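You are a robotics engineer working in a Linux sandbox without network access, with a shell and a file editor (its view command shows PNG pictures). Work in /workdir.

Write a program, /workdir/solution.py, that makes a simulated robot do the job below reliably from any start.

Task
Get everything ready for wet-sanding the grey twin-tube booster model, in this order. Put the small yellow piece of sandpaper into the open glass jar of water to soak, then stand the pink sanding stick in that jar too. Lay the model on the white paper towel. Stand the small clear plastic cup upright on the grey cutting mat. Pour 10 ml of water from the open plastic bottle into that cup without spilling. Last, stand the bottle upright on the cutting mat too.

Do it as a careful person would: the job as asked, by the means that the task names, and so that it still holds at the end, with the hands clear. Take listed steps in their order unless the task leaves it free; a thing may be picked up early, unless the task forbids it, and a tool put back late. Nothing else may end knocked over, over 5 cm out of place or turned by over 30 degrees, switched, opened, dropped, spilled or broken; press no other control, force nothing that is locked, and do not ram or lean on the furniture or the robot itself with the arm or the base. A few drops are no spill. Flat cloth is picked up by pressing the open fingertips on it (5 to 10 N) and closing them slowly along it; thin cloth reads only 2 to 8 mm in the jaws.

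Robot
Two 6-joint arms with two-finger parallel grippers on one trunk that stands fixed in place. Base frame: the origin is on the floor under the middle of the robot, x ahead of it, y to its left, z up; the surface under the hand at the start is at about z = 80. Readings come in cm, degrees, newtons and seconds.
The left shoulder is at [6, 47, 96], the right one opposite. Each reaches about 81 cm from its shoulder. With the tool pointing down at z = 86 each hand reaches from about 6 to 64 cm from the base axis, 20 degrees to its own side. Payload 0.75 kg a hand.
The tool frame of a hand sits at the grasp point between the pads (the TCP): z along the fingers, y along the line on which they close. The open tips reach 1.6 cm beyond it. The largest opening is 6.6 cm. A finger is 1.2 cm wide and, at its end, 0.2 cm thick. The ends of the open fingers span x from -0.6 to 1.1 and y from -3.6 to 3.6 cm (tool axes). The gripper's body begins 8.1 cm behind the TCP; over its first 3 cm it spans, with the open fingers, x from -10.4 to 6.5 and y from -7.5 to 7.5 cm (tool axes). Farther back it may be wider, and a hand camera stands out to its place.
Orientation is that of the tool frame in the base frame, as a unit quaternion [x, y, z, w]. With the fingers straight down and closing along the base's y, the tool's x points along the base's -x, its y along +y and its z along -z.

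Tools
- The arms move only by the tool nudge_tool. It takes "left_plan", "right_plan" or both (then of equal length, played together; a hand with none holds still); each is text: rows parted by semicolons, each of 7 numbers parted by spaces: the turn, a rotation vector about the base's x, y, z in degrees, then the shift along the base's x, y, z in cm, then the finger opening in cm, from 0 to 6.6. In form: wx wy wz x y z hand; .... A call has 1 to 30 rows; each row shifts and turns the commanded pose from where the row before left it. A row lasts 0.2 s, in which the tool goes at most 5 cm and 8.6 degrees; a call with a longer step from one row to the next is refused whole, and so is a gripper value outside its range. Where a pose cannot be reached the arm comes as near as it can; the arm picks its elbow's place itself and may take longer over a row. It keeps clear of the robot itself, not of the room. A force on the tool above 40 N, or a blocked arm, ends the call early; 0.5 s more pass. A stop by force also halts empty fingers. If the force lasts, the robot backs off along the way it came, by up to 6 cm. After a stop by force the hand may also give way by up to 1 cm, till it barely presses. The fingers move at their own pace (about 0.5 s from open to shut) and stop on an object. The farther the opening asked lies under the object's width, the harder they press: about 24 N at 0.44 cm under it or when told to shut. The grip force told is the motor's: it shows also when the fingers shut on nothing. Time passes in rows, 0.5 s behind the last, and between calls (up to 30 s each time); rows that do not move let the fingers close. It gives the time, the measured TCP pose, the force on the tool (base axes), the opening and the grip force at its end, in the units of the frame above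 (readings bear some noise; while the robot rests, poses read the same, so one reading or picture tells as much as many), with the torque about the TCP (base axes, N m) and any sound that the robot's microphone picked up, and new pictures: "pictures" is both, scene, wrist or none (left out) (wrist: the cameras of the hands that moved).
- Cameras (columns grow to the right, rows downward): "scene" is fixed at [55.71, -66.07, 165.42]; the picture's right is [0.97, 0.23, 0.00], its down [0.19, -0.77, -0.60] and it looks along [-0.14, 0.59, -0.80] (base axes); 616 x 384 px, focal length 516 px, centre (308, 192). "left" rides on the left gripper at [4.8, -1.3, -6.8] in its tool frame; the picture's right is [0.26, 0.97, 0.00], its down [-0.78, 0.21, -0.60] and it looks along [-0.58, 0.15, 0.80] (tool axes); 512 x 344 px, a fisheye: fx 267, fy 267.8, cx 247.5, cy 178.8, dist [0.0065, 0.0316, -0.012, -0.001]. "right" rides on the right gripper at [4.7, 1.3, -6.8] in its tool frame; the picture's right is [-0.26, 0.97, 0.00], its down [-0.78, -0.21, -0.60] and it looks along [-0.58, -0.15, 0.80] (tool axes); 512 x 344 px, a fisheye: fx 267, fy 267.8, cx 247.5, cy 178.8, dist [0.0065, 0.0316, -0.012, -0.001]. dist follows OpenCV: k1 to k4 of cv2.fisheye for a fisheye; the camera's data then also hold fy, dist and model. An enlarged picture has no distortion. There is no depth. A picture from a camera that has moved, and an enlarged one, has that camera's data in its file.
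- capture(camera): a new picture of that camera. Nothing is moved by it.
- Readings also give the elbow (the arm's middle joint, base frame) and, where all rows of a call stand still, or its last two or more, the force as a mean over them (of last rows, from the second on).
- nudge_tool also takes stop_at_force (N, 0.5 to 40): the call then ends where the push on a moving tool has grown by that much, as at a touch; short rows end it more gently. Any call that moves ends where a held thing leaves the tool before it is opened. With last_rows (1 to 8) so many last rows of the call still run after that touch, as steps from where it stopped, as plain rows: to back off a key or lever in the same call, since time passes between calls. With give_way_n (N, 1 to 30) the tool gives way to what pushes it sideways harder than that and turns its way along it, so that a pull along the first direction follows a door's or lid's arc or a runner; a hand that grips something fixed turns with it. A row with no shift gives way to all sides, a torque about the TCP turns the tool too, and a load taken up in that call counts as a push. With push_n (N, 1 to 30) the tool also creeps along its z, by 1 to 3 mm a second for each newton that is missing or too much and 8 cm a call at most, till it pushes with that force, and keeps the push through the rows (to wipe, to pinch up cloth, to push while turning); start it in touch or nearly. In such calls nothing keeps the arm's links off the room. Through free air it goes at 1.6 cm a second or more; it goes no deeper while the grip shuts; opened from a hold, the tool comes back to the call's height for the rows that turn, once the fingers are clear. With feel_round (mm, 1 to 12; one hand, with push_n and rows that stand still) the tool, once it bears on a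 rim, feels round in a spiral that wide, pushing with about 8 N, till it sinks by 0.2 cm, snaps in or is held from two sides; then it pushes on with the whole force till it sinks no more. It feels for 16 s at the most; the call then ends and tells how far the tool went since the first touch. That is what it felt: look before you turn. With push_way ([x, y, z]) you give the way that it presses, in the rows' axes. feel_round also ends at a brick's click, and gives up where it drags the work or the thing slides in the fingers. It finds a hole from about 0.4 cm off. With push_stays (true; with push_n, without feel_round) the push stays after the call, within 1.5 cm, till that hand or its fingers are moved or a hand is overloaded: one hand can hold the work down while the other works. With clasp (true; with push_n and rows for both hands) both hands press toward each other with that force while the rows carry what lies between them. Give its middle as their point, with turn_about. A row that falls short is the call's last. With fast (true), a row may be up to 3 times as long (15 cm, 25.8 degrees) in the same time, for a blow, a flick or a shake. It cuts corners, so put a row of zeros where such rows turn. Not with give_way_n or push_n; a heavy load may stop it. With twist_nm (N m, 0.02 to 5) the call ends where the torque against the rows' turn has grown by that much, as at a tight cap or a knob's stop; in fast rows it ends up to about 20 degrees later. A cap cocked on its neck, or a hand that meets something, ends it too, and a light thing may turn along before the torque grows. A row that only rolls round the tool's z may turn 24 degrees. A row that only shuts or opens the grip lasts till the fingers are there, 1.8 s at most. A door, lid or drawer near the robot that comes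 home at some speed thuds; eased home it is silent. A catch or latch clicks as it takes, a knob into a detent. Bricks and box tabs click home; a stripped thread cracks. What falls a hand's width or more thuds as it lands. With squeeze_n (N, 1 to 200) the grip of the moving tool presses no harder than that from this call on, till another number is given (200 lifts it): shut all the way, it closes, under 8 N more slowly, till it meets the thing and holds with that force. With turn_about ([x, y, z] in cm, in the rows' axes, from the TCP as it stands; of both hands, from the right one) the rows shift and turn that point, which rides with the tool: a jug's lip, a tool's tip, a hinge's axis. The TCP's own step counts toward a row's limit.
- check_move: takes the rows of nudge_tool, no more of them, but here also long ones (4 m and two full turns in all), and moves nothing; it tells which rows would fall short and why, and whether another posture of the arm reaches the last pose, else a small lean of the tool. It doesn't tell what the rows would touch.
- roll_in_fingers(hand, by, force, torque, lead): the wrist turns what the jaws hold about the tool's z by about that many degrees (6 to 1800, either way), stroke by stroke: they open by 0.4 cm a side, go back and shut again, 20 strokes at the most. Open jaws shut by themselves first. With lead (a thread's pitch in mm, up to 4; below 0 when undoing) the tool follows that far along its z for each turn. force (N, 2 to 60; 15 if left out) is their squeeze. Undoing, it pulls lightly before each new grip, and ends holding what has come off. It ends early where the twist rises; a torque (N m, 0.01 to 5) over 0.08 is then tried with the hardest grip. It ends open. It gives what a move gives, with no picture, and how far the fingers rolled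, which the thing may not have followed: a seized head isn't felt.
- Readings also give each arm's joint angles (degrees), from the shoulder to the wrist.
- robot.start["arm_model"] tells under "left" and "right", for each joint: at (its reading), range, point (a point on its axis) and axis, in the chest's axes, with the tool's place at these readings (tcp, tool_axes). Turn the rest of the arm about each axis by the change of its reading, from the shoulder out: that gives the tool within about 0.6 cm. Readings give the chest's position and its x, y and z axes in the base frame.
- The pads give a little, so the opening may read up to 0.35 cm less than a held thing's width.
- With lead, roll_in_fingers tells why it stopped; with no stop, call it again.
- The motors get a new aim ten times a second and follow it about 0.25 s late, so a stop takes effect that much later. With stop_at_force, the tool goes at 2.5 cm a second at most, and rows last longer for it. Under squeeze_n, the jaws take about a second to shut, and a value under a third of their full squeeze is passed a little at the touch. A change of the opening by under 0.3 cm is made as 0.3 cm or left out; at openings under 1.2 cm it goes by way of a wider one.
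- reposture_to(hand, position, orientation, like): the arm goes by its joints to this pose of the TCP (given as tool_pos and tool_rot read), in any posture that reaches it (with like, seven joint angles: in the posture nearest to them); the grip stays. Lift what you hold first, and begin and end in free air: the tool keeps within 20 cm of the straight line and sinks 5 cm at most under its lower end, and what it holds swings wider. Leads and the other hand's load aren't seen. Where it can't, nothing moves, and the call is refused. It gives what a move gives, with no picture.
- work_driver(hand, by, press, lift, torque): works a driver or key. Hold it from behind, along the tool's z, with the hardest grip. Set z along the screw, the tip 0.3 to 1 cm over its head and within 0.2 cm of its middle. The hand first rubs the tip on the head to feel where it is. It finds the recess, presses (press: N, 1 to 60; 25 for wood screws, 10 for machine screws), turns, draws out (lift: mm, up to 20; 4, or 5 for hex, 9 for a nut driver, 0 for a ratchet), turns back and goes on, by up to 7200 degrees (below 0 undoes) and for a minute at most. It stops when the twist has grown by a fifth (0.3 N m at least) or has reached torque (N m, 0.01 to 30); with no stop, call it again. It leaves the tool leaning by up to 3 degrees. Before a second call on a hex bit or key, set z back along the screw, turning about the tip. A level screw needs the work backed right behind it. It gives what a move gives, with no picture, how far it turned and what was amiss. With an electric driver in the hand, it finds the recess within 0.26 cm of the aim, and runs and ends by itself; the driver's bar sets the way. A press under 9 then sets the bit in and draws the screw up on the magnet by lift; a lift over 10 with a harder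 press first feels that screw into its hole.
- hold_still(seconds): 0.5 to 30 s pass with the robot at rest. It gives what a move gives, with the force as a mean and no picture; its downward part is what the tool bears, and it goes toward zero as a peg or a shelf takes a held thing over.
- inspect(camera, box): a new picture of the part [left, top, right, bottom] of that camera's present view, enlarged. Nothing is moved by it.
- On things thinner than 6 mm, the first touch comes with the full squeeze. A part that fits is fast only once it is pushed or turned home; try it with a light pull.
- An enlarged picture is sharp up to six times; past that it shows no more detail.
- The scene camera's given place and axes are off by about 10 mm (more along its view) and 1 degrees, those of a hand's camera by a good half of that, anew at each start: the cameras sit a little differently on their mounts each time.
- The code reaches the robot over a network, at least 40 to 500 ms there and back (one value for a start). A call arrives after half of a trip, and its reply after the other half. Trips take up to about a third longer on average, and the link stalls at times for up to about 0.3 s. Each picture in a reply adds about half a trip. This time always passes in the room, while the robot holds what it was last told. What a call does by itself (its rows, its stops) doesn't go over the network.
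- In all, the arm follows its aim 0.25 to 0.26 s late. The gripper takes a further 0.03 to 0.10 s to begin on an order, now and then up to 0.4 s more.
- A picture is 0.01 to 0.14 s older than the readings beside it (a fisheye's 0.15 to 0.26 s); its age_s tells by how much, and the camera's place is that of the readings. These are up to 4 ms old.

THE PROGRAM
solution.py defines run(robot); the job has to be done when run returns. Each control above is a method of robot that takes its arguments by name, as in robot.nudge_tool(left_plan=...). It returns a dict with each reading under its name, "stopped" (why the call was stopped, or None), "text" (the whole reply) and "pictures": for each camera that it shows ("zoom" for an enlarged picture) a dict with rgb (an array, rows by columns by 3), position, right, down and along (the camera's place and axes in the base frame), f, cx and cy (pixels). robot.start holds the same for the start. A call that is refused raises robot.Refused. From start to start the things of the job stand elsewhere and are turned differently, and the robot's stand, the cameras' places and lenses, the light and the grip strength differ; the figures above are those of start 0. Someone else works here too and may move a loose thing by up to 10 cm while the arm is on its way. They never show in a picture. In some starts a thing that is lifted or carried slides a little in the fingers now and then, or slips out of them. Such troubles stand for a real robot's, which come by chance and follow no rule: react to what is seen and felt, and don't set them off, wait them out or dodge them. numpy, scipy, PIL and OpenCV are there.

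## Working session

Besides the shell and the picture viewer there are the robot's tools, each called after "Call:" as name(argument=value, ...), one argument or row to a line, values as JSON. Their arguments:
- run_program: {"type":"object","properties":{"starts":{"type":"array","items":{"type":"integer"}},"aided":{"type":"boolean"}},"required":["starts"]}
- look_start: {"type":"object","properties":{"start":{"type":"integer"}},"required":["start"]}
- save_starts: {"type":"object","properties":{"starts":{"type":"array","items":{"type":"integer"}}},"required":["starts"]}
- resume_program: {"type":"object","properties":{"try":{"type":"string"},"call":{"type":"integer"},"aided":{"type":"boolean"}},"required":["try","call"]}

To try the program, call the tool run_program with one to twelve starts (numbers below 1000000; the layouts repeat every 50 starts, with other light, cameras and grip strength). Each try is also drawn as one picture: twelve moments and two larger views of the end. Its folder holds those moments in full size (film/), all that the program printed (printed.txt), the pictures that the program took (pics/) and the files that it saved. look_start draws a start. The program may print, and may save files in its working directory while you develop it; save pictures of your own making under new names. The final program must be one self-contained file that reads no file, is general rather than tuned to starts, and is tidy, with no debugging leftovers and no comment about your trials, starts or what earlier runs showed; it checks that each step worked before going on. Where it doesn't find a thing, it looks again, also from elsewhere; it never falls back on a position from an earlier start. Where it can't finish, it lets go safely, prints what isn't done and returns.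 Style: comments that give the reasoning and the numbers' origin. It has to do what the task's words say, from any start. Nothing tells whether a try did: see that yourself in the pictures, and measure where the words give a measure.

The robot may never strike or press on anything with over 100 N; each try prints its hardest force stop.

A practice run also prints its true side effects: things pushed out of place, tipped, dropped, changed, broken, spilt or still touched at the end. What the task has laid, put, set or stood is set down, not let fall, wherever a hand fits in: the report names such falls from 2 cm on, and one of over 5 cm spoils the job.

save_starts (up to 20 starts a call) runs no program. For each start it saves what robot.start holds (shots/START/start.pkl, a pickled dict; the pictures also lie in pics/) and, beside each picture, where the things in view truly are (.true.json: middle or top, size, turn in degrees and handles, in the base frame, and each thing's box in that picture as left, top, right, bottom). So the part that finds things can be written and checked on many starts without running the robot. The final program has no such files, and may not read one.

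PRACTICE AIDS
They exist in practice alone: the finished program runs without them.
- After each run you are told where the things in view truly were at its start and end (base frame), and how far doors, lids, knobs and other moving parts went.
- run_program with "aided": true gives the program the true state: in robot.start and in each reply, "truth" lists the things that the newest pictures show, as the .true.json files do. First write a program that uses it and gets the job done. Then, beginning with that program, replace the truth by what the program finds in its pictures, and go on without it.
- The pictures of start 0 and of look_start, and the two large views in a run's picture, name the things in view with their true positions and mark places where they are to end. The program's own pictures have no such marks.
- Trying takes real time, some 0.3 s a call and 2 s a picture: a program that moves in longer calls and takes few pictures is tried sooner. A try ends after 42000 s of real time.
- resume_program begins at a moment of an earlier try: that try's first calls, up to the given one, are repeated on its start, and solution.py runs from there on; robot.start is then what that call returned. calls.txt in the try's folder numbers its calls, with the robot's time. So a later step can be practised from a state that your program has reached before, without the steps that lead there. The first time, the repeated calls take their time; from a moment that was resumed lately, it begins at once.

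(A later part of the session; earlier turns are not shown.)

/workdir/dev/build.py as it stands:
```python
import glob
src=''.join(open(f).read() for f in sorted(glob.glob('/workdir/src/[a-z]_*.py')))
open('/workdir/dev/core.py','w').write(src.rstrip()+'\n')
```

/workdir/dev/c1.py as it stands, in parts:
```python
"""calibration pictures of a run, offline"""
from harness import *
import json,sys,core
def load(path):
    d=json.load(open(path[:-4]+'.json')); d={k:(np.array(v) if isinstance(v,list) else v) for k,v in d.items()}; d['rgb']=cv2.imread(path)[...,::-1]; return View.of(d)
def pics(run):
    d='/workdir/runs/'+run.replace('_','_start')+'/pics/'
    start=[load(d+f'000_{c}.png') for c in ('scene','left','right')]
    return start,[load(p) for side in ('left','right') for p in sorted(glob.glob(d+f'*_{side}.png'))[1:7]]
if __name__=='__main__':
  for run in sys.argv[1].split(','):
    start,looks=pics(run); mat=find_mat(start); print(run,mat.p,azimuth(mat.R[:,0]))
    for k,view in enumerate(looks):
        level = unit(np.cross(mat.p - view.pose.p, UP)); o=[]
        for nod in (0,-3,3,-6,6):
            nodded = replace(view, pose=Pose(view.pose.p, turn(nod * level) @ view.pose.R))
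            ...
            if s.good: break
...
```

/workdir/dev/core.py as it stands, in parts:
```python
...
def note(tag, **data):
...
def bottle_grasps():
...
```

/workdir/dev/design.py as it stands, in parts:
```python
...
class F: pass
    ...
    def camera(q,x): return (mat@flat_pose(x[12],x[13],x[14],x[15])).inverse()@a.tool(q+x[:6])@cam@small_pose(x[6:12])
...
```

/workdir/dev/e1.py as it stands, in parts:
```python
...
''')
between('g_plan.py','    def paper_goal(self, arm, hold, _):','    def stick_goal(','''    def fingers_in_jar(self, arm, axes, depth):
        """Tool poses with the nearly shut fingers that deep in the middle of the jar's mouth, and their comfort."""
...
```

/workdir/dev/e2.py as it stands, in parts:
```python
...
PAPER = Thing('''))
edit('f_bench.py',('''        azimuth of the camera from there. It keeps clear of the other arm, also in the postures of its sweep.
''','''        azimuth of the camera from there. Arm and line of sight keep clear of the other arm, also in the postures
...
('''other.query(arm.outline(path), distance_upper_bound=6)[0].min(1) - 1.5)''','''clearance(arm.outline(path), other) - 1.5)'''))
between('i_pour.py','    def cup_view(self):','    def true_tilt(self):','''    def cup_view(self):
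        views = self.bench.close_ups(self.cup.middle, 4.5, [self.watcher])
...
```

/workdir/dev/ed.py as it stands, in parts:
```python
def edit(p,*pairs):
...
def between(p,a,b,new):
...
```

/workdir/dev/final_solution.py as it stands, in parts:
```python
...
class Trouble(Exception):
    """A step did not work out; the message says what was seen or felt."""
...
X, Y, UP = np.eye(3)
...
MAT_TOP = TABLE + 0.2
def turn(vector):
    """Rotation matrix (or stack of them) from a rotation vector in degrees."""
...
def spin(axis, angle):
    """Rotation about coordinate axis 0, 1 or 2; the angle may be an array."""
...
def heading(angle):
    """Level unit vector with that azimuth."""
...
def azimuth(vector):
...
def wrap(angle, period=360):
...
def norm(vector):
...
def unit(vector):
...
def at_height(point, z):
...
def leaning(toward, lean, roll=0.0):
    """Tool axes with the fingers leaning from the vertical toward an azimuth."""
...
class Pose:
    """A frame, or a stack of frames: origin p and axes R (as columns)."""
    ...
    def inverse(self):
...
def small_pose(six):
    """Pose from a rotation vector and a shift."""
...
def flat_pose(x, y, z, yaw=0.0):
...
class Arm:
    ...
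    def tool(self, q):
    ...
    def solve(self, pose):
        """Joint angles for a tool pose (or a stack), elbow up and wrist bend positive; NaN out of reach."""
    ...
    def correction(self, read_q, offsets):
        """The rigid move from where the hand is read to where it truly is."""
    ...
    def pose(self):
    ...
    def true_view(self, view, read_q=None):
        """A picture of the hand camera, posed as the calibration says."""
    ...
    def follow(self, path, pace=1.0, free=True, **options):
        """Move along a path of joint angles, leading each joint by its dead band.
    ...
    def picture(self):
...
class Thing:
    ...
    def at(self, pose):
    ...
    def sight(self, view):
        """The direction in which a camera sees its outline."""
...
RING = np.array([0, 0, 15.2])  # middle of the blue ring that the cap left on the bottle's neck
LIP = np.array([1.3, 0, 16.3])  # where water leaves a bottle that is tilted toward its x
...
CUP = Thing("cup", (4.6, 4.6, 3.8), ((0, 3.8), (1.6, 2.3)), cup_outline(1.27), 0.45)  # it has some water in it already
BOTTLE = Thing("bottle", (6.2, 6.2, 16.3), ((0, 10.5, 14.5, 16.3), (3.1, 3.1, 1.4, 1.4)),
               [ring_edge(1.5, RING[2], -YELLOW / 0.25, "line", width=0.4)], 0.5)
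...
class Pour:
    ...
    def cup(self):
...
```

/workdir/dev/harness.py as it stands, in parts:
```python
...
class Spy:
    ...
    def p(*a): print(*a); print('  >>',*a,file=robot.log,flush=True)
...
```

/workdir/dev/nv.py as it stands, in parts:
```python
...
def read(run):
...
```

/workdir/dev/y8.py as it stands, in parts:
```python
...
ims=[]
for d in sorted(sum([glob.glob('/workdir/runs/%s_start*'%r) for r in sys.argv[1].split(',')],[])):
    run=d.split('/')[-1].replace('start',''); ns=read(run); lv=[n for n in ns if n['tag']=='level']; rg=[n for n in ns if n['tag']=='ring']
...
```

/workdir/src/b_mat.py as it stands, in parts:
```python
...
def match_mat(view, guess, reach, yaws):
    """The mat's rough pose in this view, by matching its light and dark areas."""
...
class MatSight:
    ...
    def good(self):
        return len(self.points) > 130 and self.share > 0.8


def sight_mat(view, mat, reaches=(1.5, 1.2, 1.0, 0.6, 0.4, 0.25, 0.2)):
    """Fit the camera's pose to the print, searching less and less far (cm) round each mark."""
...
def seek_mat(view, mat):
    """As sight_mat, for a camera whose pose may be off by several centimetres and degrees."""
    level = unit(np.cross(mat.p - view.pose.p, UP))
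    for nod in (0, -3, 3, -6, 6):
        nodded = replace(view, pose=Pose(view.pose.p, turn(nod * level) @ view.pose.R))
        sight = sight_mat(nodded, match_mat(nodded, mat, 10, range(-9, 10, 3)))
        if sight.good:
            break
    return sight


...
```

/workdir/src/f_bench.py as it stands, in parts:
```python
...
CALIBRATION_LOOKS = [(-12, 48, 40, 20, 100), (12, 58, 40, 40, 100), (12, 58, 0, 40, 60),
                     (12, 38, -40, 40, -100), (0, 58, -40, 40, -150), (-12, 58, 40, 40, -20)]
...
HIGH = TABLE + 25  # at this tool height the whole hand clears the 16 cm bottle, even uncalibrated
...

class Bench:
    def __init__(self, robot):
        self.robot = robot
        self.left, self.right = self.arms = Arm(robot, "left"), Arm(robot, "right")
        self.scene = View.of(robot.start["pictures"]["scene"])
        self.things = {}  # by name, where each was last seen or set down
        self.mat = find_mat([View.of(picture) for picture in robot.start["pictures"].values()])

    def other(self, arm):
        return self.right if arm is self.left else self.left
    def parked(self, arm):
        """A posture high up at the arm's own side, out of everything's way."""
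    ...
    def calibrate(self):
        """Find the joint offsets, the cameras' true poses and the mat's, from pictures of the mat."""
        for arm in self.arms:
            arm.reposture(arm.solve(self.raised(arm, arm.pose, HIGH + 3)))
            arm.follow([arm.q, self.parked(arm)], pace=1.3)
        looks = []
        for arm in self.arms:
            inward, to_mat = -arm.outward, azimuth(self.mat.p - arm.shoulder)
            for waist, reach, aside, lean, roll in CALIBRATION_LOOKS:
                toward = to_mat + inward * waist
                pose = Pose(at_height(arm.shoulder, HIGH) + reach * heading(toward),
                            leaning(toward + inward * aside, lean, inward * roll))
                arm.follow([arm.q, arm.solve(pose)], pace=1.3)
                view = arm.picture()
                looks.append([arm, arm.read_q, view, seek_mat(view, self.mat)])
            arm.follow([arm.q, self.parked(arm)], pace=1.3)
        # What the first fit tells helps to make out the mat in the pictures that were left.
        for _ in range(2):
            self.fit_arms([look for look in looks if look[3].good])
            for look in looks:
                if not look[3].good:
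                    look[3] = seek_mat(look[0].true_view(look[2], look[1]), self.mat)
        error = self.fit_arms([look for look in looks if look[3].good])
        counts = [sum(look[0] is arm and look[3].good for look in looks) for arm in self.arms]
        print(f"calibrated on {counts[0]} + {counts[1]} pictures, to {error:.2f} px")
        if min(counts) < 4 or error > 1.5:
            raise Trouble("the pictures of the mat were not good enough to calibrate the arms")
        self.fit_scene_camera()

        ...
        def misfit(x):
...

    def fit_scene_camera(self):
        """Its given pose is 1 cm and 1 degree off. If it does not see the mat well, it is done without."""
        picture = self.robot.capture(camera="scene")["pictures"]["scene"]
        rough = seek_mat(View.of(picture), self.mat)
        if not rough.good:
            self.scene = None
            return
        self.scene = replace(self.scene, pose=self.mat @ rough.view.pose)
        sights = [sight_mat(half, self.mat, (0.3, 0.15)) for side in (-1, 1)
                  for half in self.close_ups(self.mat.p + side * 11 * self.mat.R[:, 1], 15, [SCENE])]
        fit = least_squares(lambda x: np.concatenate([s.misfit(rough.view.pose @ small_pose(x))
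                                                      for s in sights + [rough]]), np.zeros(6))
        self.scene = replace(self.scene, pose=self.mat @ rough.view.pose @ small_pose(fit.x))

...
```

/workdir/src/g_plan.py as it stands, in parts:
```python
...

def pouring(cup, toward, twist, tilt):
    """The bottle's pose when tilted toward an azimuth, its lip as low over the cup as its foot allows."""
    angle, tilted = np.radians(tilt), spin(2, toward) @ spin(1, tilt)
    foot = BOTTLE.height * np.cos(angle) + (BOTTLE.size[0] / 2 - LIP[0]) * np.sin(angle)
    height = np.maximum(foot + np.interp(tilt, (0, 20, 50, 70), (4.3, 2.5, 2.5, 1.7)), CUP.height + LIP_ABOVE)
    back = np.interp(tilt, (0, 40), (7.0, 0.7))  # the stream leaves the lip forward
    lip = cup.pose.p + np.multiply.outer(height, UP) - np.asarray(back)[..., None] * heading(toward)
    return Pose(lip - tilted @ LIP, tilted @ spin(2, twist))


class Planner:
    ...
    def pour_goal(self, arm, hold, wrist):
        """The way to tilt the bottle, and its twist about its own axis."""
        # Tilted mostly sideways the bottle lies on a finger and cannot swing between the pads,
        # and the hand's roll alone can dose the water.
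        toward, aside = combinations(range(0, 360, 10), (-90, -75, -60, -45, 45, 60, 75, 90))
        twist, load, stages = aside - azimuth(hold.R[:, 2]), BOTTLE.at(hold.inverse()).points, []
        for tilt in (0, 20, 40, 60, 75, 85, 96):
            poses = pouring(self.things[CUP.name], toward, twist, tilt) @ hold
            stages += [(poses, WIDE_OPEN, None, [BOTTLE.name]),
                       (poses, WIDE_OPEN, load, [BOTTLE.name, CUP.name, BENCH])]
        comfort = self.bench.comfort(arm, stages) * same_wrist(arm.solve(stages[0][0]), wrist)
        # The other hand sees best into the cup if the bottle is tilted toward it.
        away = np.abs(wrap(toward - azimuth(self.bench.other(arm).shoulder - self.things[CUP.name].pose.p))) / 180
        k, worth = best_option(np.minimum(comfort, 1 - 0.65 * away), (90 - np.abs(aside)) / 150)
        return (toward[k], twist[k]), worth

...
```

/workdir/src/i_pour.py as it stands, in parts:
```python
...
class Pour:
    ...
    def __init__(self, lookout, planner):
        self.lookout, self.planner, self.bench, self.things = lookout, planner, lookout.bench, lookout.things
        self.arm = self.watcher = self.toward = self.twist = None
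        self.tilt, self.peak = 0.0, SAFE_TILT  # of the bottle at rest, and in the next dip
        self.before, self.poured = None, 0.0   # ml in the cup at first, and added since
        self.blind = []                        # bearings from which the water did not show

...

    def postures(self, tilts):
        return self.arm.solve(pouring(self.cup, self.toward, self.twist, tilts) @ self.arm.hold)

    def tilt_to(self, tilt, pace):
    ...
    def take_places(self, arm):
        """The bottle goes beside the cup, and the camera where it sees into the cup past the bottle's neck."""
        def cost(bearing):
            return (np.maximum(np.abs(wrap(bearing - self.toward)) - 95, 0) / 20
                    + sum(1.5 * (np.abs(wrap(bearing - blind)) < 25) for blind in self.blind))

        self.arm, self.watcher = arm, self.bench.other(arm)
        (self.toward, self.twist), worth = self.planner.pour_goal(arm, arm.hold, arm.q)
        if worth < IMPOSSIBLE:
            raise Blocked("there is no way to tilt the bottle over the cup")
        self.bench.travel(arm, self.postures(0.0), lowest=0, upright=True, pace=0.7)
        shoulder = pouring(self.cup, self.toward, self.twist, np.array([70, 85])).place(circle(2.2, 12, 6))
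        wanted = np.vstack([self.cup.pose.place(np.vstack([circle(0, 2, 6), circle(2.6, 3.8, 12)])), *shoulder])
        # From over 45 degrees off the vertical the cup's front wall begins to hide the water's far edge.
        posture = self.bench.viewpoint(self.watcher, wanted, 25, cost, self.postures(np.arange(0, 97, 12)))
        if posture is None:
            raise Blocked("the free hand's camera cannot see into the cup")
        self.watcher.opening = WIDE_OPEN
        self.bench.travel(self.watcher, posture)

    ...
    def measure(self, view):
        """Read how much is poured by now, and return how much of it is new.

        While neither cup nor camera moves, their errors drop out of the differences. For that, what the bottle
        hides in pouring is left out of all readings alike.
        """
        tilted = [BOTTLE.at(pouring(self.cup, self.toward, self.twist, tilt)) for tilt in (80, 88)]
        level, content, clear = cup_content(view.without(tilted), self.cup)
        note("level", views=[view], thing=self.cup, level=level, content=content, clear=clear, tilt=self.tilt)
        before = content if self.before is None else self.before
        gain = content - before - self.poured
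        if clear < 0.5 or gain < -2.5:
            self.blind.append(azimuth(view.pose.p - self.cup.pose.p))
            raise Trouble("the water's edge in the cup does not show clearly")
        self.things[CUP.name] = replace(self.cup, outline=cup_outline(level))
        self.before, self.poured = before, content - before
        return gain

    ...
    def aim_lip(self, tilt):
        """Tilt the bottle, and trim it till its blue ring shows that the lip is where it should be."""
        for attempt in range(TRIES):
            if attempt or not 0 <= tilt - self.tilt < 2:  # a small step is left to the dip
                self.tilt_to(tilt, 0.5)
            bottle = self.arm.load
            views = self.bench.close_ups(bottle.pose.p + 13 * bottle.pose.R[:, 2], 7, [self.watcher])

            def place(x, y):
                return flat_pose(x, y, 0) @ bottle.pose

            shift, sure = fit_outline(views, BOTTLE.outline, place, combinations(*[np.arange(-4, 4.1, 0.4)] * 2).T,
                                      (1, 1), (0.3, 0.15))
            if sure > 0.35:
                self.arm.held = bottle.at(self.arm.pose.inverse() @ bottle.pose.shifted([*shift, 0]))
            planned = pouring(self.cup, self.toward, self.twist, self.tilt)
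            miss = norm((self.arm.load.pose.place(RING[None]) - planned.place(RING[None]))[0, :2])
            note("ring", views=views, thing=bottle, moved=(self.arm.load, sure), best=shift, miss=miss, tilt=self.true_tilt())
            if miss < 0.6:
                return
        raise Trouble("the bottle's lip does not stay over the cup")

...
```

View /workdir/dev/m.png

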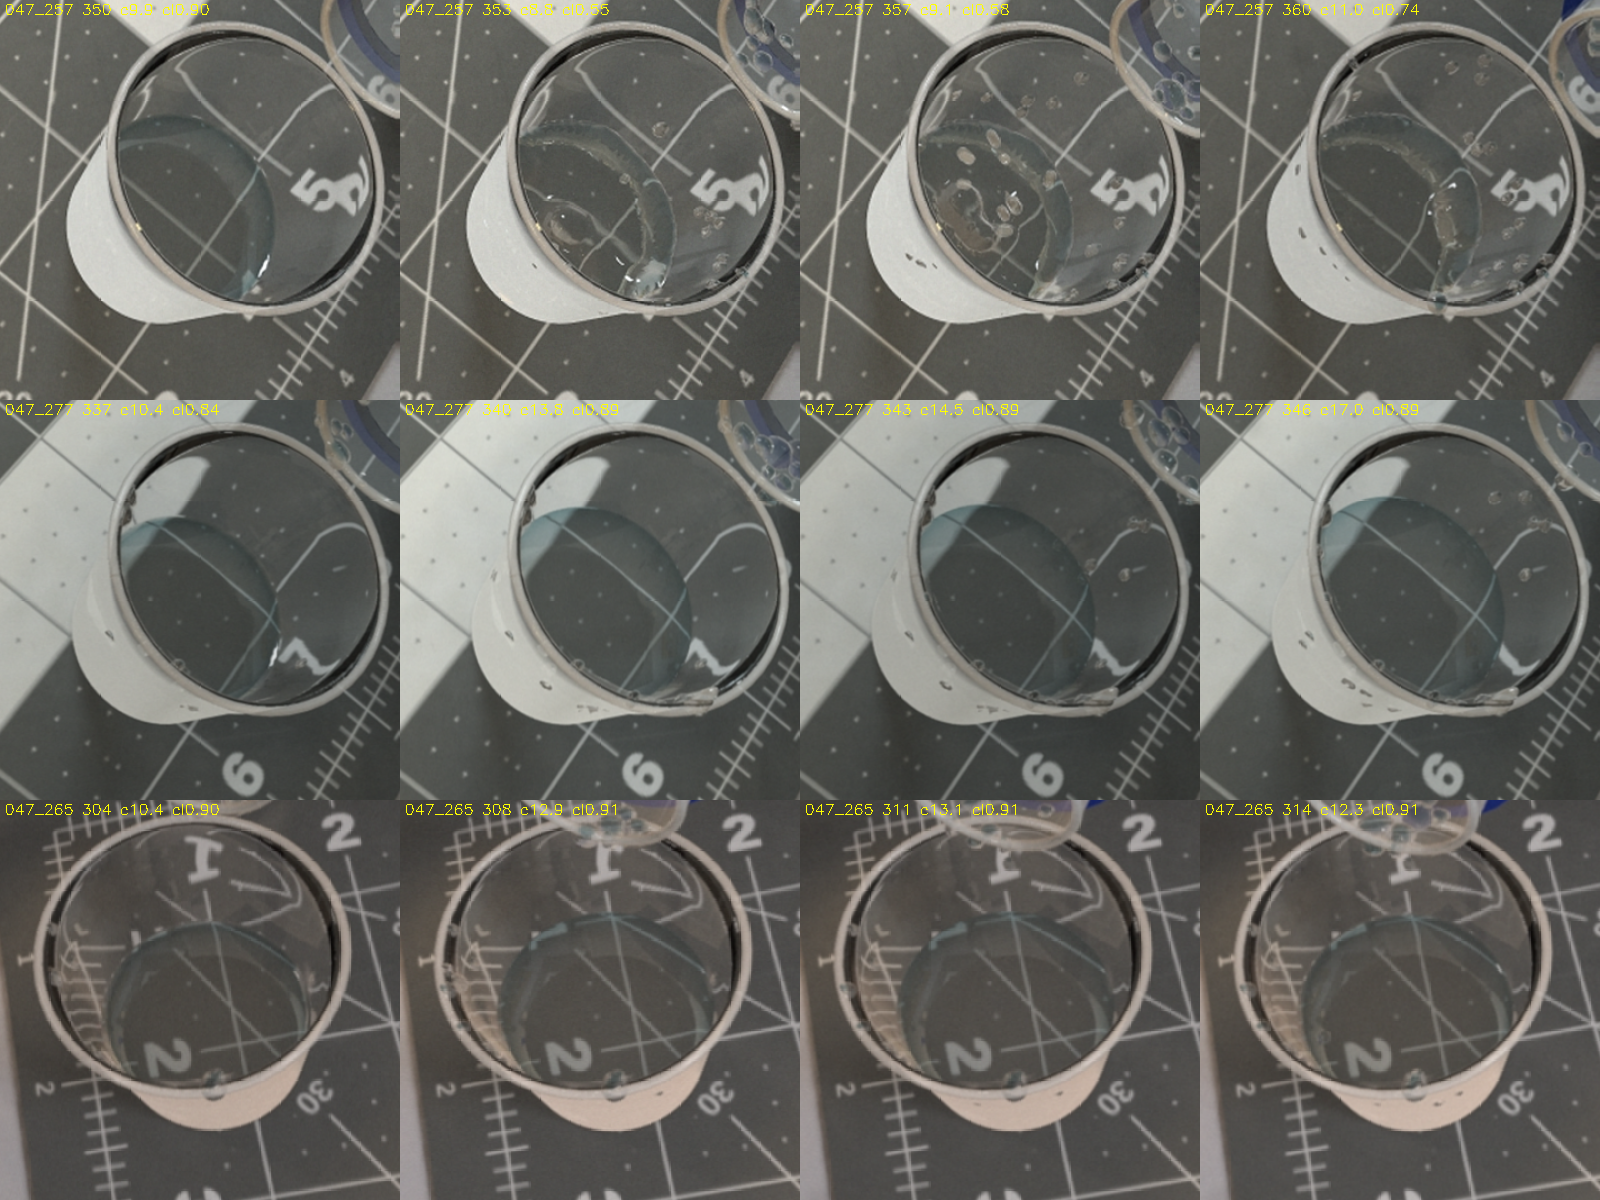

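```bash
cd /workdir/dev; export OMP_NUM_THREADS=1; cat > y10.py <<'EOF'
from nv import *
for d in sorted(sum([glob.glob('/workdir/runs/%s_start*'%r) for r in sys.argv[1].split(',')],[])):
    run=d.split('/')[-1].replace('start',''); ns=read(run); rg=[n for n in ns if n['tag']=='ring']
    if not rg: continue
    h=[n for n in ns if n['tag']=='held' and n['name']=='bottle' and n['call']<rg[-1]['call']][-1]
    side=[n for n in ns if n['tag']=='width' and n['name']=='bottle' and n['call']<rg[-1]['call']][-1]['side']
    hold=h['thing'].pose.inverse()@h['tool']; b=rg[-1]['moved'][0].pose; tool=b@hold; cup=[n for n in ns if n['tag']=='level'][-1]['thing']
    fw=unit(at_height(b.R[:,2],0)); lat=np.cross(UP,fw); a=tool.R[:,2]; hs=-np.sign(a@lat)  # + = toward the hand
    roll=4.5/(a@lat); R=turn(roll*a)
    def lip(p,Rb):
        c=p+16.3*Rb[:,2]; dn=unit(-UP+(UP@Rb[:,2])*Rb[:,2]); return c+1.3*dn
    l0=lip(b.p,b.R); l1=lip(tool.p+R@(b.p-tool.p),R@b.R); f=lambda l:((l-cup.pose.p)@fw,hs*((l-cup.pose.p)@lat),l[2]-cup.pose.p[2]-3.8)
    v=rg[-1]['views'][0]; s=unit(cup.middle-v.pose.p); dt=np.diff([n['t'] for n in ns if n['tag']=='dip'])
    print(run,side[0],'tool z down %4.0f roll %4.1f'%(np.degrees(np.arcsin(-a[2])),roll),'rest fw %5.2f hand %5.2f up %.2f'%f(l0),'| peak fw %5.2f hand %5.2f up %.2f'%f(l1),'| yaw %4.1f'%(hs*wrap(azimuth((R@b.R)[:,2])-azimuth(fw))),'sight fw %.2f hand %.2f'%(s@fw,hs*s@lat),'dt %.1f'%dt.min())
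EOF
python3 y10.py 035,044,045,046,047
```

```text
035_101 r tool z down   43 roll  6.6 rest fw -0.40 hand -0.13 up 2.94 | peak fw -0.50 hand  0.59 up 2.21 | yaw  4.4 sight fw 0.20 hand 0.47 dt 2.8
035_102 r tool z down   31 roll  5.4 rest fw -0.36 hand  0.33 up 2.40 | peak fw -0.39 hand  0.72 up 1.75 | yaw  2.7 sight fw -0.04 hand 0.48 dt 3.2
035_104 l tool z down   31 roll  5.5 rest fw -0.63 hand -0.00 up 1.74 | peak fw -0.71 hand  0.35 up 1.16 | yaw  2.7 sight fw -0.46 hand 0.13 dt 3.2
035_105 l tool z down   31 roll  5.3 rest fw -0.64 hand -0.01 up 1.62 | peak fw -0.72 hand  0.40 up 0.92 | yaw  2.7 sight fw -0.47 hand -0.00 dt 3.7
035_108 l tool z down   31 roll  5.2 rest fw -0.63 hand -0.04 up 1.56 | peak fw -0.67 hand  0.38 up 0.84 | yaw  2.6 sight fw -0.43 hand -0.08 dt 3.5
035_113 l tool z down   16 roll  4.7 rest fw -0.58 hand -0.03 up 2.47 | peak fw -0.57 hand  0.13 up 1.87 | yaw  1.2 sight fw -0.37 hand -0.26 dt 3.4
035_117 l tool z down   43 roll  6.6 rest fw -0.64 hand -0.10 up 2.88 | peak fw -0.76 hand  0.61 up 2.18 | yaw  4.5 sight fw -0.43 hand 0.26 dt 2.9
035_119 r tool z down   41 roll -7.1 rest fw -0.61 hand  0.03 up 2.63 | peak fw -0.71 hand  0.68 up 2.01 | yaw  4.5 sight fw -0.35 hand 0.37 dt 3.0
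035_127 r tool z down   45 roll -6.3 rest fw -0.46 hand  0.09 up 2.58 | peak fw -0.57 hand  0.73 up 1.93 | yaw  4.4 sight fw -0.43 hand 0.22 dt 2.9
035_129 l tool z down   16 roll  4.8 rest fw -0.46 hand -0.03 up 2.06 | peak fw -0.49 hand  0.15 up 1.36 | yaw  1.2 sight fw -0.42 hand -0.13 dt 3.1
035_132 l tool z down   45 roll  6.6 rest fw -0.68 hand -0.21 up 1.95 | peak fw -0.75 hand  0.53 up 1.23 | yaw  4.6 sight fw -0.37 hand 0.22 dt 3.5
035_133 l tool z down   43 roll  6.6 rest fw -0.68 hand  0.10 up 3.16 | peak fw -0.78 hand  0.78 up 2.47 | yaw  4.4 sight fw -0.41 hand 0.26 dt 3.7
044_101 r tool z down   46 roll  6.9 rest fw -0.71 hand  0.09 up 1.85 | peak fw -0.76 hand  0.85 up 1.14 | yaw  4.7 sight fw 0.41 hand 0.37 dt 2.9
044_102 l tool z down   29 roll  5.7 rest fw -0.47 hand -0.00 up 3.30 | peak fw -0.54 hand  0.39 up 2.64 | yaw  2.6 sight fw -0.39 hand 0.32 dt 3.4
044_104 l tool z down   31 roll  5.5 rest fw -0.57 hand  0.25 up 2.54 | peak fw -0.64 hand  0.60 up 1.96 | yaw  2.7 sight fw -0.46 hand 0.14 dt 3.5
044_105 l tool z down   30 roll  5.3 rest fw -0.49 hand  0.04 up 1.91 | peak fw -0.56 hand  0.45 up 1.20 | yaw  2.6 sight fw -0.50 hand 0.06 dt 4.1
044_108 l tool z down   31 roll  5.2 rest fw -0.83 hand -0.10 up 1.55 | peak fw -0.88 hand  0.27 up 0.92 | yaw  2.6 sight fw -0.43 hand -0.05 dt 3.9
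044_113 l tool z down   16 roll  4.7 rest fw -0.93 hand -0.05 up 1.52 | peak fw -0.96 hand  0.12 up 0.91 | yaw  1.3 sight fw -0.36 hand -0.24 dt 3.7
044_117 l tool z down   45 roll  6.8 rest fw -0.50 hand  0.04 up 1.54 | peak fw -0.60 hand  0.77 up 0.86 | yaw  4.7 sight fw -0.43 hand 0.25 dt 3.1
044_119 r tool z down   41 roll -7.1 rest fw -0.58 hand -0.05 up 1.73 | peak fw -0.69 hand  0.63 up 1.09 | yaw  4.6 sight fw -0.35 hand 0.37 dt 3.3
044_127 r tool z down   43 roll -7.1 rest fw -0.70 hand  0.12 up 1.42 | peak fw -0.77 hand  0.75 up 0.82 | yaw  4.7 sight fw -0.34 hand 0.33 dt 3.1
044_129 l tool z down   15 roll  4.7 rest fw -0.62 hand -0.07 up 3.16 | peak fw -0.66 hand  0.12 up 2.45 | yaw  1.2 sight fw -0.40 hand 0.14 dt 3.4
044_132 l tool z down   45 roll  6.6 rest fw -0.58 hand  0.15 up 2.76 | peak fw -0.67 hand  0.88 up 2.05 | yaw  4.5 sight fw -0.36 hand 0.21 dt 3.9
044_133 l tool z down   43 roll  6.6 rest fw -0.60 hand -0.15 up 3.46 | peak fw -0.71 hand  0.53 up 2.78 | yaw  4.4 sight fw -0.41 hand 0.33 dt 4.1
045_151 r tool z down   45 roll  6.7 rest fw -0.46 hand -0.07 up 1.94 | peak fw -0.53 hand  0.65 up 1.24 | yaw  4.6 sight fw 0.19 hand 0.46 dt 2.7
045_155 l tool z down   31 roll  5.3 rest fw -0.52 hand  0.12 up 1.64 | peak fw -0.57 hand  0.54 up 0.93 | yaw  2.7 sight fw -0.52 hand 0.04 dt 3.1
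045_156 l tool z down   45 roll  6.5 rest fw -0.64 hand -0.11 up 1.72 | peak fw -0.72 hand  0.60 up 1.02 | yaw  4.6 sight fw -0.38 hand 0.23 dt 3.0
045_159 l tool z down   30 roll  5.3 rest fw -0.64 hand  0.11 up 1.85 | peak fw -0.71 hand  0.52 up 1.14 | yaw  2.6 sight fw -0.51 hand 0.04 dt 3.2
045_161 l tool z down   16 roll  4.8 rest fw -0.45 hand  0.08 up 1.79 | peak fw -0.47 hand  0.27 up 1.07 | yaw  1.3 sight fw -0.41 hand -0.01 dt 3.2
045_163 l tool z down   16 roll  4.8 rest fw -0.49 hand  0.05 up 1.66 | peak fw -0.54 hand  0.23 up 1.04 | yaw  1.2 sight fw -0.39 hand -0.15 dt 3.5
045_164 l tool z down   30 roll  5.2 rest fw -0.62 hand -0.10 up 1.72 | peak fw -0.67 hand  0.25 up 1.11 | yaw  2.6 sight fw -0.50 hand -0.05 dt 3.4
045_172 r tool z down   45 roll  6.5 rest fw -0.47 hand  0.04 up 1.67 | peak fw -0.57 hand  0.76 up 0.96 | yaw  4.6 sight fw 0.17 hand 0.67 dt 3.0
045_174 r tool z down   45 roll  6.7 rest fw -0.58 hand -0.18 up 2.07 | peak fw -0.63 hand  0.55 up 1.36 | yaw  4.6 sight fw 0.19 hand 0.47 dt 2.7
045_180 r tool z down   44 roll  6.7 rest fw -0.57 hand -0.11 up 1.85 | peak fw -0.67 hand  0.59 up 1.17 | yaw  4.6 sight fw 0.03 hand 0.37 dt 3.2
045_181 l tool z down   16 roll  4.7 rest fw -0.68 hand  0.08 up 1.50 | peak fw -0.73 hand  0.25 up 0.90 | yaw  1.2 sight fw -0.41 hand -0.19 dt 3.3
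046_102 r tool z down   31 roll -5.3 rest fw -0.51 hand  0.06 up 1.66 | peak fw -0.57 hand  0.47 up 0.96 | yaw  2.6 sight fw -0.53 hand -0.05 dt 3.2
046_163 l tool z down   14 roll  4.7 rest fw -0.64 hand -0.22 up 3.51 | peak fw -0.70 hand -0.06 up 2.86 | yaw  1.1 sight fw -0.37 hand -0.18 dt 3.5
046_179 l tool z down   16 roll  4.8 rest fw -0.69 hand -0.08 up 1.84 | peak fw -0.77 hand  0.11 up 1.13 | yaw  1.2 sight fw -0.40 hand -0.12 dt 3.1
046_208 l tool z down   18 roll  5.2 rest fw -0.51 hand -0.02 up 1.41 | peak fw -0.55 hand  0.20 up 0.72 | yaw  1.4 sight fw -0.44 hand 0.25 dt 2.8
046_210 l tool z down   43 roll  6.8 rest fw -0.11 hand -0.13 up 1.34 | peak fw -0.29 hand  0.59 up 0.66 | yaw  4.7 sight fw -0.43 hand 0.27 dt 2.8
046_212 l tool z down   16 roll  4.8 rest fw -0.58 hand -0.00 up 1.91 | peak fw -0.62 hand  0.19 up 1.21 | yaw  1.2 sight fw -0.42 hand -0.11 dt 3.1
046_214 l tool z down   30 roll  5.2 rest fw -0.72 hand -0.05 up 1.87 | peak fw -0.80 hand  0.31 up 1.26 | yaw  2.6 sight fw -0.40 hand -0.05 dt 2.9
046_222 r tool z down   16 roll  4.8 rest fw -0.71 hand -0.12 up 2.53 | peak fw -0.76 hand  0.07 up 1.80 | yaw  1.2 sight fw 0.01 hand 0.54 dt 3.4
046_226 r tool z down   45 roll -6.7 rest fw -0.74 hand  0.11 up 2.57 | peak fw -0.81 hand  0.83 up 1.87 | yaw  4.6 sight fw -0.45 hand 0.28 dt 3.3
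046_228 l tool z down   16 roll -4.8 rest fw -0.71 hand -0.04 up 1.56 | peak fw -0.76 hand  0.16 up 0.84 | yaw  1.3 sight fw -0.06 hand 0.50 dt 2.9
046_231 r tool z down   46 roll  6.6 rest fw -0.44 hand  0.10 up 1.86 | peak fw -0.49 hand  0.85 up 1.13 | yaw  4.6 sight fw 0.11 hand 0.51 dt 2.9
046_234 r tool z down   45 roll -6.8 rest fw -0.69 hand  0.12 up 0.91 | peak fw -0.80 hand  0.71 up 0.36 | yaw  4.7 sight fw -0.44 hand 0.25 dt 3.1
047_210 l tool z down   44 roll  6.7 rest fw -0.51 hand -0.03 up 1.95 | peak fw -0.61 hand  0.68 up 1.27 | yaw  4.6 sight fw -0.43 hand 0.27 dt 2.9
047_250 l tool z down   46 roll  6.7 rest fw -0.56 hand  0.05 up 1.62 | peak fw -0.60 hand  0.80 up 0.91 | yaw  4.7 sight fw -0.37 hand 0.19 dt 3.0
047_253 l tool z down   44 roll  6.6 rest fw -0.62 hand -0.13 up 1.68 | peak fw -0.71 hand  0.59 up 0.97 | yaw  4.6 sight fw -0.37 hand 0.21 dt 3.6
047_257 r tool z down   30 roll -5.5 rest fw -0.42 hand  0.13 up 1.72 | peak fw -0.50 hand  0.49 up 1.11 | yaw  2.7 sight fw -0.51 hand 0.07 dt 3.8
047_265 l tool z down   46 roll  6.7 rest fw -0.51 hand -0.10 up 2.03 | peak fw -0.56 hand  0.63 up 1.33 | yaw  4.6 sight fw -0.36 hand 0.23 dt 2.7
047_266 l tool z down   45 roll  6.7 rest fw -0.60 hand -0.06 up 1.82 | peak fw -0.67 hand  0.67 up 1.10 | yaw  4.6 sight fw -0.33 hand 0.23 dt 3.3
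047_268 l tool z down   45 roll  6.7 rest fw -0.53 hand  0.01 up 1.60 | peak fw -0.60 hand  0.76 up 0.88 | yaw  4.6 sight fw -0.36 hand 0.20 dt 2.8
047_270 l tool z down   44 roll  6.6 rest fw -0.79 hand -0.08 up 3.00 | peak fw -0.87 hand  0.61 up 2.31 | yaw  4.4 sight fw -0.43 hand 0.25 dt 3.1
047_275 l tool z down   43 roll  6.5 rest fw -0.68 hand -0.34 up 3.38 | peak fw -0.79 hand  0.33 up 2.70 | yaw  4.4 sight fw -0.43 hand 0.18 dt 3.0
047_277 r tool z down   29 roll -5.4 rest fw -0.44 hand -0.10 up 3.18 | peak fw -0.49 hand  0.30 up 2.47 | yaw  2.6 sight fw -0.52 hand 0.05 dt 3.0
047_283 l tool z down   44 roll  6.7 rest fw -0.38 hand  0.05 up 1.63 | peak fw -0.52 hand  0.77 up 0.95 | yaw  4.6 sight fw -0.43 hand 0.25 dt 3.2
```

```bash
cd /workdir/dev; export OMP_NUM_THREADS=1; python3 - <<'EOF'
from ed import edit, between
edit('g_plan.py',
('''def pouring(cup, toward, twist, tilt):
    """The bottle's pose when tilted toward an azimuth, its lip as low over the cup as its foot allows."""
''','''def pouring(cup, hold, toward, aside, tilt):
    """The bottle's pose when tilted toward an azimuth, from which the fingers point that far aside.

    Its lip is as low over the cup as its foot allows.
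    """
'''),
('''    lip = cup.pose.p + np.multiply.outer(height, UP) - np.asarray(back)[..., None] * heading(toward)
    return Pose(lip - tilted @ LIP, tilted @ spin(2, twist))
''','''    # Unless the fingers point square across, a dip swings the lip sideways while it lowers it by 0.6 cm.
    across = 0.6 / np.tan(np.radians(aside))
    lip = (cup.pose.p + np.multiply.outer(height, UP) - np.asarray(back)[..., None] * heading(toward)
           + np.asarray(across)[..., None] * heading(toward + 90))
    return Pose(lip - tilted @ LIP, tilted @ spin(2, aside - azimuth(hold.R[:, 2])))
'''),
('''        """The way to tilt the bottle, and its twist about its own axis."""''','''        """The azimuth toward which to tilt the bottle, and how far aside from that the fingers point."""'''),
('''        twist, load, stages = aside - azimuth(hold.R[:, 2]), BOTTLE.at(hold.inverse()).points, []
''','''        load, stages = BOTTLE.at(hold.inverse()).points, []
'''),
('''pouring(self.things[CUP.name], toward, twist, tilt) @ hold''','''pouring(self.things[CUP.name], hold, toward, aside, tilt) @ hold'''),
('''        return (toward[k], twist[k]), worth''','''        return (toward[k], aside[k]), worth'''))
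edit('i_pour.py',
('self.toward = self.twist = None','self.toward = self.aside = None'),
('''    def postures(self, tilts):
        return self.arm.solve(pouring(self.cup, self.toward, self.twist, tilts) @ self.arm.hold)
''','''    def planned(self, tilts):
        return pouring(self.cup, self.arm.hold, self.toward, self.aside, tilts)

    def postures(self, tilts):
        return self.arm.solve(self.planned(tilts) @ self.arm.hold)
'''),
('(self.toward, self.twist), worth','(self.toward, self.aside), worth'),
('pouring(self.cup, self.toward, self.twist, np.array([70, 85]))','self.planned(np.array([70, 85]))'),
('pouring(self.cup, self.toward, self.twist, tilt))','self.planned(tilt))'),
('''            planned = pouring(self.cup, self.toward, self.twist, self.tilt)
            miss = norm((self.arm.load.pose.place(RING[None]) - planned.place(RING[None]))[0, :2])
''','''            miss = norm((self.arm.load.pose.place(RING[None]) - self.planned(self.tilt).place(RING[None]))[0, :2])
'''))
edit('b_mat.py',
('''        return len(self.points) > 130 and self.share > 0.8
''','''        """Whether it may be right. A wrong fit, as one that is off by a square, can reach a share of 0.8 too."""
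        return len(self.points) > 130 and self.share > 0.7
'''),
('''    level = unit(np.cross(mat.p - view.pose.p, UP))
''','''    level, sights = unit(np.cross(mat.p - view.pose.p, UP)), []
'''),
('''        sight = sight_mat(nodded, match_mat(nodded, mat, 10, range(-9, 10, 3)))
        if sight.good:
            break
    return sight
''','''        sights.append(sight_mat(nodded, match_mat(nodded, mat, 10, range(-9, 10, 3))))
        if sights[-1].good and sights[-1].share > 0.85:
            break
    return max(sights, key=lambda sight: len(sight.points) * sight.share)
'''))
between('f_bench.py','        looks = []\n        for arm in self.arms:\n            inward','    def fit_scene_camera(self):','''        looks, wanting = [], self.arms
        for aside in (0, 5, -5):
            for arm in wanting:
                looks += self.look_at_mat(arm, aside)
            agreeing = self.fit_agreeing(looks)
            for look in set(looks) - set(agreeing):  # the first fit helps to make out the mat in these
                look.sight = seek_mat(look.arm.true_view(look.view, look.read_q), self.mat)
            agreeing = self.fit_agreeing(looks)
            note("calibrated", counts=[sum(look.arm is arm for look in agreeing) for arm in self.arms])
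            wanting = [arm for arm in self.arms if sum(look.arm is arm for look in agreeing) < 4]
            if not wanting:
                self.fit_scene_camera()
                return
        raise Trouble("the pictures of the mat were not good enough to calibrate the arms")

    def look_at_mat(self, arm, aside):
        """Take the arm's calibration pictures, all with the waist turned that much farther."""
        inward, to_mat, looks = -arm.outward, azimuth(self.mat.p - arm.shoulder) + aside, []
        for waist, reach, bend, lean, roll in CALIBRATION_LOOKS:
            toward = to_mat + inward * waist
            pose = Pose(at_height(arm.shoulder, HIGH) + reach * heading(toward),
                        leaning(toward + inward * bend, lean, inward * roll))
            arm.follow([arm.q, arm.solve(pose)], pace=1.3)
            view = arm.picture()
            looks.append(Look(arm, arm.read_q, view, seek_mat(view, self.mat)))
        arm.follow([arm.q, self.parked(arm)], pace=1.3)
        return looks

    def fit_agreeing(self, looks):
        """Fit arms and mat to those of the looks that agree with each other, and return these.

        Right ones fit together to within half a pixel; a wrong one stands out by several.
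        """
        looks = [look for look in looks if look.sight.good]
        while looks:
            errors = self.fit_arms(looks)
            if max(errors) < 0.8:
                break
            del looks[np.argmax(errors)]
        return looks

    def fit_arms(self, looks):
        """Set offsets, mounts and mat to what fits the looks best. Each one's misfit is returned, in pixels."""
        start = np.r_[self.mat.p[:2], MAT_TOP, azimuth(self.mat.R[:, 0])]
        # Spreads as given: a few degrees a joint, half a degree and half a cm at a camera's mount.
        spread = np.r_[[2.5] * 6, [0.55] * 6, [2.5] * 6, [0.55] * 6, 5, 5, 0.1, 5]

        def misfits(x):
            from_base = flat_pose(*start + x[24:]).inverse()
            for look in looks:
                own = x[:12] if look.arm is self.left else x[12:24]
                yield look.sight.misfit(from_base @ look.arm.correction(look.read_q, own[:6]) @ look.view.pose
                                        @ small_pose(own[6:]))

        best = least_squares(lambda x: np.concatenate([2 * x / spread, *misfits(x)]), np.zeros(28)).x
        self.left.offsets, self.left.mount, self.right.offsets, self.right.mount = best[:24].reshape(4, 6)
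        self.mat = flat_pose(*start + best[24:])
        return [np.sqrt(np.mean(pixels ** 2)) for pixels in misfits(best)]

''')
edit('f_bench.py',('''class Bench:
''','''@dataclass(eq=False)
class Look:
    """A calibration picture, with the joint readings that go with it."""
    arm: Arm
    read_q: np.ndarray
    view: View
    sight: MatSight


class Bench:
'''))
EOF
cat ed.py; python3 build.py; sed -n 22,100p ../src/f_bench.py; grep -n "twist\|pouring(" *.py | grep -v "^core\|^final_sol" | cut -c1-140 | head
```

```text
def edit(p,*pairs):
    p='/workdir/src/'+p; s=open(p).read()
    for a,b in pairs:
        assert s.count(a)==1,(p,a,s.count(a))
        s=s.replace(a,b)
    open(p,'w').write(s)
def between(p,a,b,new):
    p='/workdir/src/'+p; s=open(p).read(); i=s.index(a); j=s.index(b,i) if b else len(s)
    open(p,'w').write(s[:i]+new+s[j:])


@dataclass(eq=False)
class Look:
    """A calibration picture, with the joint readings that go with it."""
    arm: Arm
    read_q: np.ndarray
    view: View
    sight: MatSight


class Bench:
    def __init__(self, robot):
        self.robot = robot
        self.left, self.right = self.arms = Arm(robot, "left"), Arm(robot, "right")
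        self.scene = View.of(robot.start["pictures"]["scene"])
        self.things = {}  # by name, where each was last seen or set down
        self.mat = find_mat([View.of(picture) for picture in robot.start["pictures"].values()])

    def other(self, arm):
        return self.right if arm is self.left else self.left

    def parked(self, arm):
        """A posture high up at the arm's own side, out of everything's way."""
        return arm.solve(Pose(np.array([18, 33 * arm.outward, HIGH + 11]), leaning(-56 * arm.outward, 30)))

    # -- calibration

    def calibrate(self):
        """Find the joint offsets, the cameras' true poses and the mat's, from pictures of the mat."""
        for arm in self.arms:
            arm.reposture(arm.solve(self.raised(arm, arm.pose, HIGH + 3)))
            arm.follow([arm.q, self.parked(arm)], pace=1.3)
        looks, wanting = [], self.arms
        for aside in (0, 5, -5):
            for arm in wanting:
                looks += self.look_at_mat(arm, aside)
            agreeing = self.fit_agreeing(looks)
            for look in set(looks) - set(agreeing):  # the first fit helps to make out the mat in these
                look.sight = seek_mat(look.arm.true_view(look.view, look.read_q), self.mat)
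            agreeing = self.fit_agreeing(looks)
            note("calibrated", counts=[sum(look.arm is arm for look in agreeing) for arm in self.arms])
            wanting = [arm for arm in self.arms if sum(look.arm is arm for look in agreeing) < 4]
            if not wanting:
                self.fit_scene_camera()
                return
        raise Trouble("the pictures of the mat were not good enough to calibrate the arms")

    def look_at_mat(self, arm, aside):
        """Take the arm's calibration pictures, all with the waist turned that much farther."""
        inward, to_mat, looks = -arm.outward, azimuth(self.mat.p - arm.shoulder) + aside, []
        for waist, reach, bend, lean, roll in CALIBRATION_LOOKS:
            toward = to_mat + inward * waist
            pose = Pose(at_height(arm.shoulder, HIGH) + reach * heading(toward),
                        leaning(toward + inward * bend, lean, inward * roll))
            arm.follow([arm.q, arm.solve(pose)], pace=1.3)
            view = arm.picture()
            looks.append(Look(arm, arm.read_q, view, seek_mat(view, self.mat)))
        arm.follow([arm.q, self.parked(arm)], pace=1.3)
        return looks

    def fit_agreeing(self, looks):
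        """Fit arms and mat to those of the looks that agree with each other, and return these.

        Right ones fit together to within half a pixel; a wrong one stands out by several.
        """
        looks = [look for look in looks if look.sight.good]
        while looks:
            errors = self.fit_arms(looks)
            if max(errors) < 0.8:
                break
            del looks[np.argmax(errors)]
        return looks

    def fit_arms(self, looks):
        """Set offsets, mounts and mat to what fits the looks best. Each one's misfit is returned, in pixels."""
        start = np.r_[self.mat.p[:2], MAT_TOP, azimuth(self.mat.R[:, 0])]
        # Spreads as given: a few degrees a joint, half a degree and half a cm at a camera's mount.
        spread = np.r_[[2.5] * 6, [0.55] * 6, [2.5] * 6, [0.55] * 6, 5, 5, 0.1, 5]
t6.py:13:        (tw,tt),w2=P.pour_goal(a,h,q); qs=a.solve(pouring(b.things[CUP.name],tw,tt,np.arange(0,97,4.))@h)
v1.py:23:        pl=pouring(cup,w['toward'],0,np.array([80.,88]))
v2.py:9:        r=cup_content(v.without([BOTTLE.at(pouring(cup,w[0]['toward'],0,t)) for t in (80,88)]),cup)
z3.py:10:    twist, load, stages = aside - azimuth(hold.R[:, 2]), BOTTLE.at(hold.inverse()).points, []
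z3.py:12:        poses = pouring(b.things[CUP.name], toward, twist, tilt) @ hold
z4.py:9:    (toward,twist),worth=P.pour_goal(a,hold,wrist); cup=b.things['cup']; a.held=BOTTLE.at(hold.inverse())
z4.py:10:    post=lambda t:a.solve(pouring(cup,toward,twist,t)@hold)
z4.py:12:    shoulder = pouring(cup, toward, twist, np.array([70, 85])).place(circle(2.2, 12, 6))
```

```bash
cd /workdir/dev; export OMP_NUM_THREADS=1; sed -i 's/pouring(b.things\[CUP.name\],tw,tt,/pouring(b.things[CUP.name],h,tw,tt,/' t6.py; cat > c3.py <<'EOF'
from c1 import *
class R: pass
for run in sys.argv[1].split(','):
    r=R(); r.start=pickle.load(open('/workdir/shots/%s/start.pkl'%run[4:],'rb')); b=Bench(r); mat0=b.mat
    _,views=pics(run); looks=[]; wrongs=[]
    for k,view in enumerate(views):
        arm=b.arms[k//6]; q=arm.solve(view.pose@arm.camera.inverse()); looks.append(Look(arm,q,view,seek_mat(view,b.mat)))
        level = unit(np.cross(mat0.p - view.pose.p, UP))
        for nod in (-3,3,-6,6):
            nodded = replace(view, pose=Pose(view.pose.p, turn(nod * level) @ view.pose.R)); s=sight_mat(nodded, match_mat(nodded, mat0, 10, range(-9, 10, 3)))
            if s.share>0.55 and norm(s.view.pose.p-looks[-1].sight.view.pose.p)>0.5: wrongs.append((k,s))
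    t=time.time(); ok=b.fit_agreeing(looks); e=b.fit_arms(ok); tcp=lambda: np.array([l.arm.tool(l.read_q+l.arm.offsets).p for l in looks]); ref=tcp()
    print(run,'kept',len(ok),np.round(e,2),'%.1fs'%(time.time()-t),'mat',b.mat.p,flush=True)
    for k,s in sorted(wrongs,key=lambda w:-w[1].share)[:4]:
        L=list(looks); L[k]=replace(L[k],sight=replace(s,share=.8)); b.mat=mat0
        e=b.fit_arms([l for l in L if l.sight.good]); ok=b.fit_agreeing(L)
        print('   wrong',k,'share %.2f off %.1f cm'%(s.share,norm(s.view.pose.p-looks[k].sight.view.pose.p)),'max err %.2f'%max(e),'kept',len(ok),'wrong kept',L[k] in ok,'tcp change %.2f'%norm(tcp()-ref).max(),flush=True)
EOF
(python3 c3.py 047_273,047_257,046_228,045_156 > a.txt 2>&1 & python3 c3.py 045_180,045_172,046_222,046_234 > b.txt 2>&1; wait); cat a.txt b.txt
python3 - <<'EOF'
from core import *
cup=CUP.at(flat_pose(55,0,80.2)); g=bottle_grasps()
for aside in (-45,45,60,-75,90):
    hold=g.poses[5]; b=pouring(cup,hold,30.,aside,85); tool=b@hold; lat=heading(120); a=tool.R[:,2]; R=turn(4.5/(a@lat)*a)
    lip=lambda p,Rb: p+16.3*Rb[:,2]+1.3*unit(-UP+(UP@Rb[:,2])*Rb[:,2])
    print(aside,'rest %.2f peak %.2f'%((lip(b.p,b.R)-cup.pose.p)@lat,(lip(tool.p+R@(b.p-tool.p),R@b.R)-cup.pose.p)@lat))
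EOF
```

```text
047_273 kept 12 [0.33 0.34 0.41 0.38 0.34 0.34 0.33 0.27 0.25 0.38 0.23 0.25] 0.7s mat [ 66.89 -19.93  80.22]
   wrong 11 share 0.56 off 6.6 cm max err 0.41 kept 11 wrong kept False tcp change 0.02
047_257 kept 12 [0.27 0.26 0.31 0.33 0.2  0.25 0.26 0.25 0.23 0.27 0.21 0.22] 0.7s mat [ 66.91 -20.53  80.12]
   wrong 0 share 0.58 off 9.3 cm max err 5.39 kept 11 wrong kept False tcp change 0.01
   wrong 0 share 0.57 off 13.3 cm max err 0.33 kept 11 wrong kept False tcp change 0.01
046_228 kept 12 [0.26 0.29 0.29 0.34 0.19 0.26 0.38 0.31 0.35 0.37 0.27 0.35] 0.7s mat [ 67.27 -19.57  80.15]
   wrong 5 share 0.76 off 2.6 cm max err 1.79 kept 11 wrong kept False tcp change 0.04
   wrong 0 share 0.58 off 5.9 cm max err 3.36 kept 11 wrong kept False tcp change 0.05
045_156 kept 12 [0.32 0.34 0.44 0.46 0.27 0.29 0.29 0.24 0.26 0.36 0.27 0.26] 0.7s mat [ 67.46 -20.1   80.14]
   wrong 6 share 0.85 off 2.5 cm max err 3.17 kept 11 wrong kept False tcp change 0.08
   wrong 5 share 0.74 off 2.7 cm max err 1.90 kept 11 wrong kept False tcp change 0.14
   wrong 0 share 0.57 off 5.5 cm max err 3.28 kept 11 wrong kept False tcp change 0.12
   wrong 3 share 0.56 off 3.6 cm max err 2.09 kept 11 wrong kept False tcp change 0.09
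045_180 kept 11 [0.3  0.38 0.36 0.34 0.32 0.25 0.32 0.31 0.34 0.29 0.32] 0.8s mat [67.54 -9.64 80.11]
   wrong 8 share 0.65 off 2.7 cm max err 5.61 kept 10 wrong kept False tcp change 0.05
   wrong 9 share 0.58 off 3.3 cm max err 1.77 kept 10 wrong kept False tcp change 0.26
045_172 kept 12 [0.42 0.42 0.5  0.46 0.32 0.32 0.25 0.27 0.26 0.29 0.25 0.25] 0.7s mat [ 72.15 -19.87  80.2 ]
046_222 kept 12 [0.45 0.42 0.47 0.46 0.33 0.4  0.22 0.24 0.25 0.26 0.21 0.23] 0.6s mat [ 72.11 -19.9   80.2 ]
   wrong 6 share 0.56 off 4.2 cm max err 4.09 kept 11 wrong kept False tcp change 0.04
046_234 kept 12 [0.39 0.36 0.34 0.37 0.31 0.33 0.31 0.31 0.29 0.43 0.31 0.34] 0.8s mat [ 71.91 -19.66  80.16]
   wrong 5 share 0.78 off 2.6 cm max err 1.64 kept 11 wrong kept False tcp change 0.12
   wrong 4 share 0.71 off 2.7 cm max err 3.34 kept 11 wrong kept False tcp change 0.12
-45 rest -0.60 peak 0.01
45 rest 0.60 peak -0.01
60 rest 0.35 peak -0.01
-75 rest -0.16 peak 0.01
90 rest -0.00 peak -0.01
```

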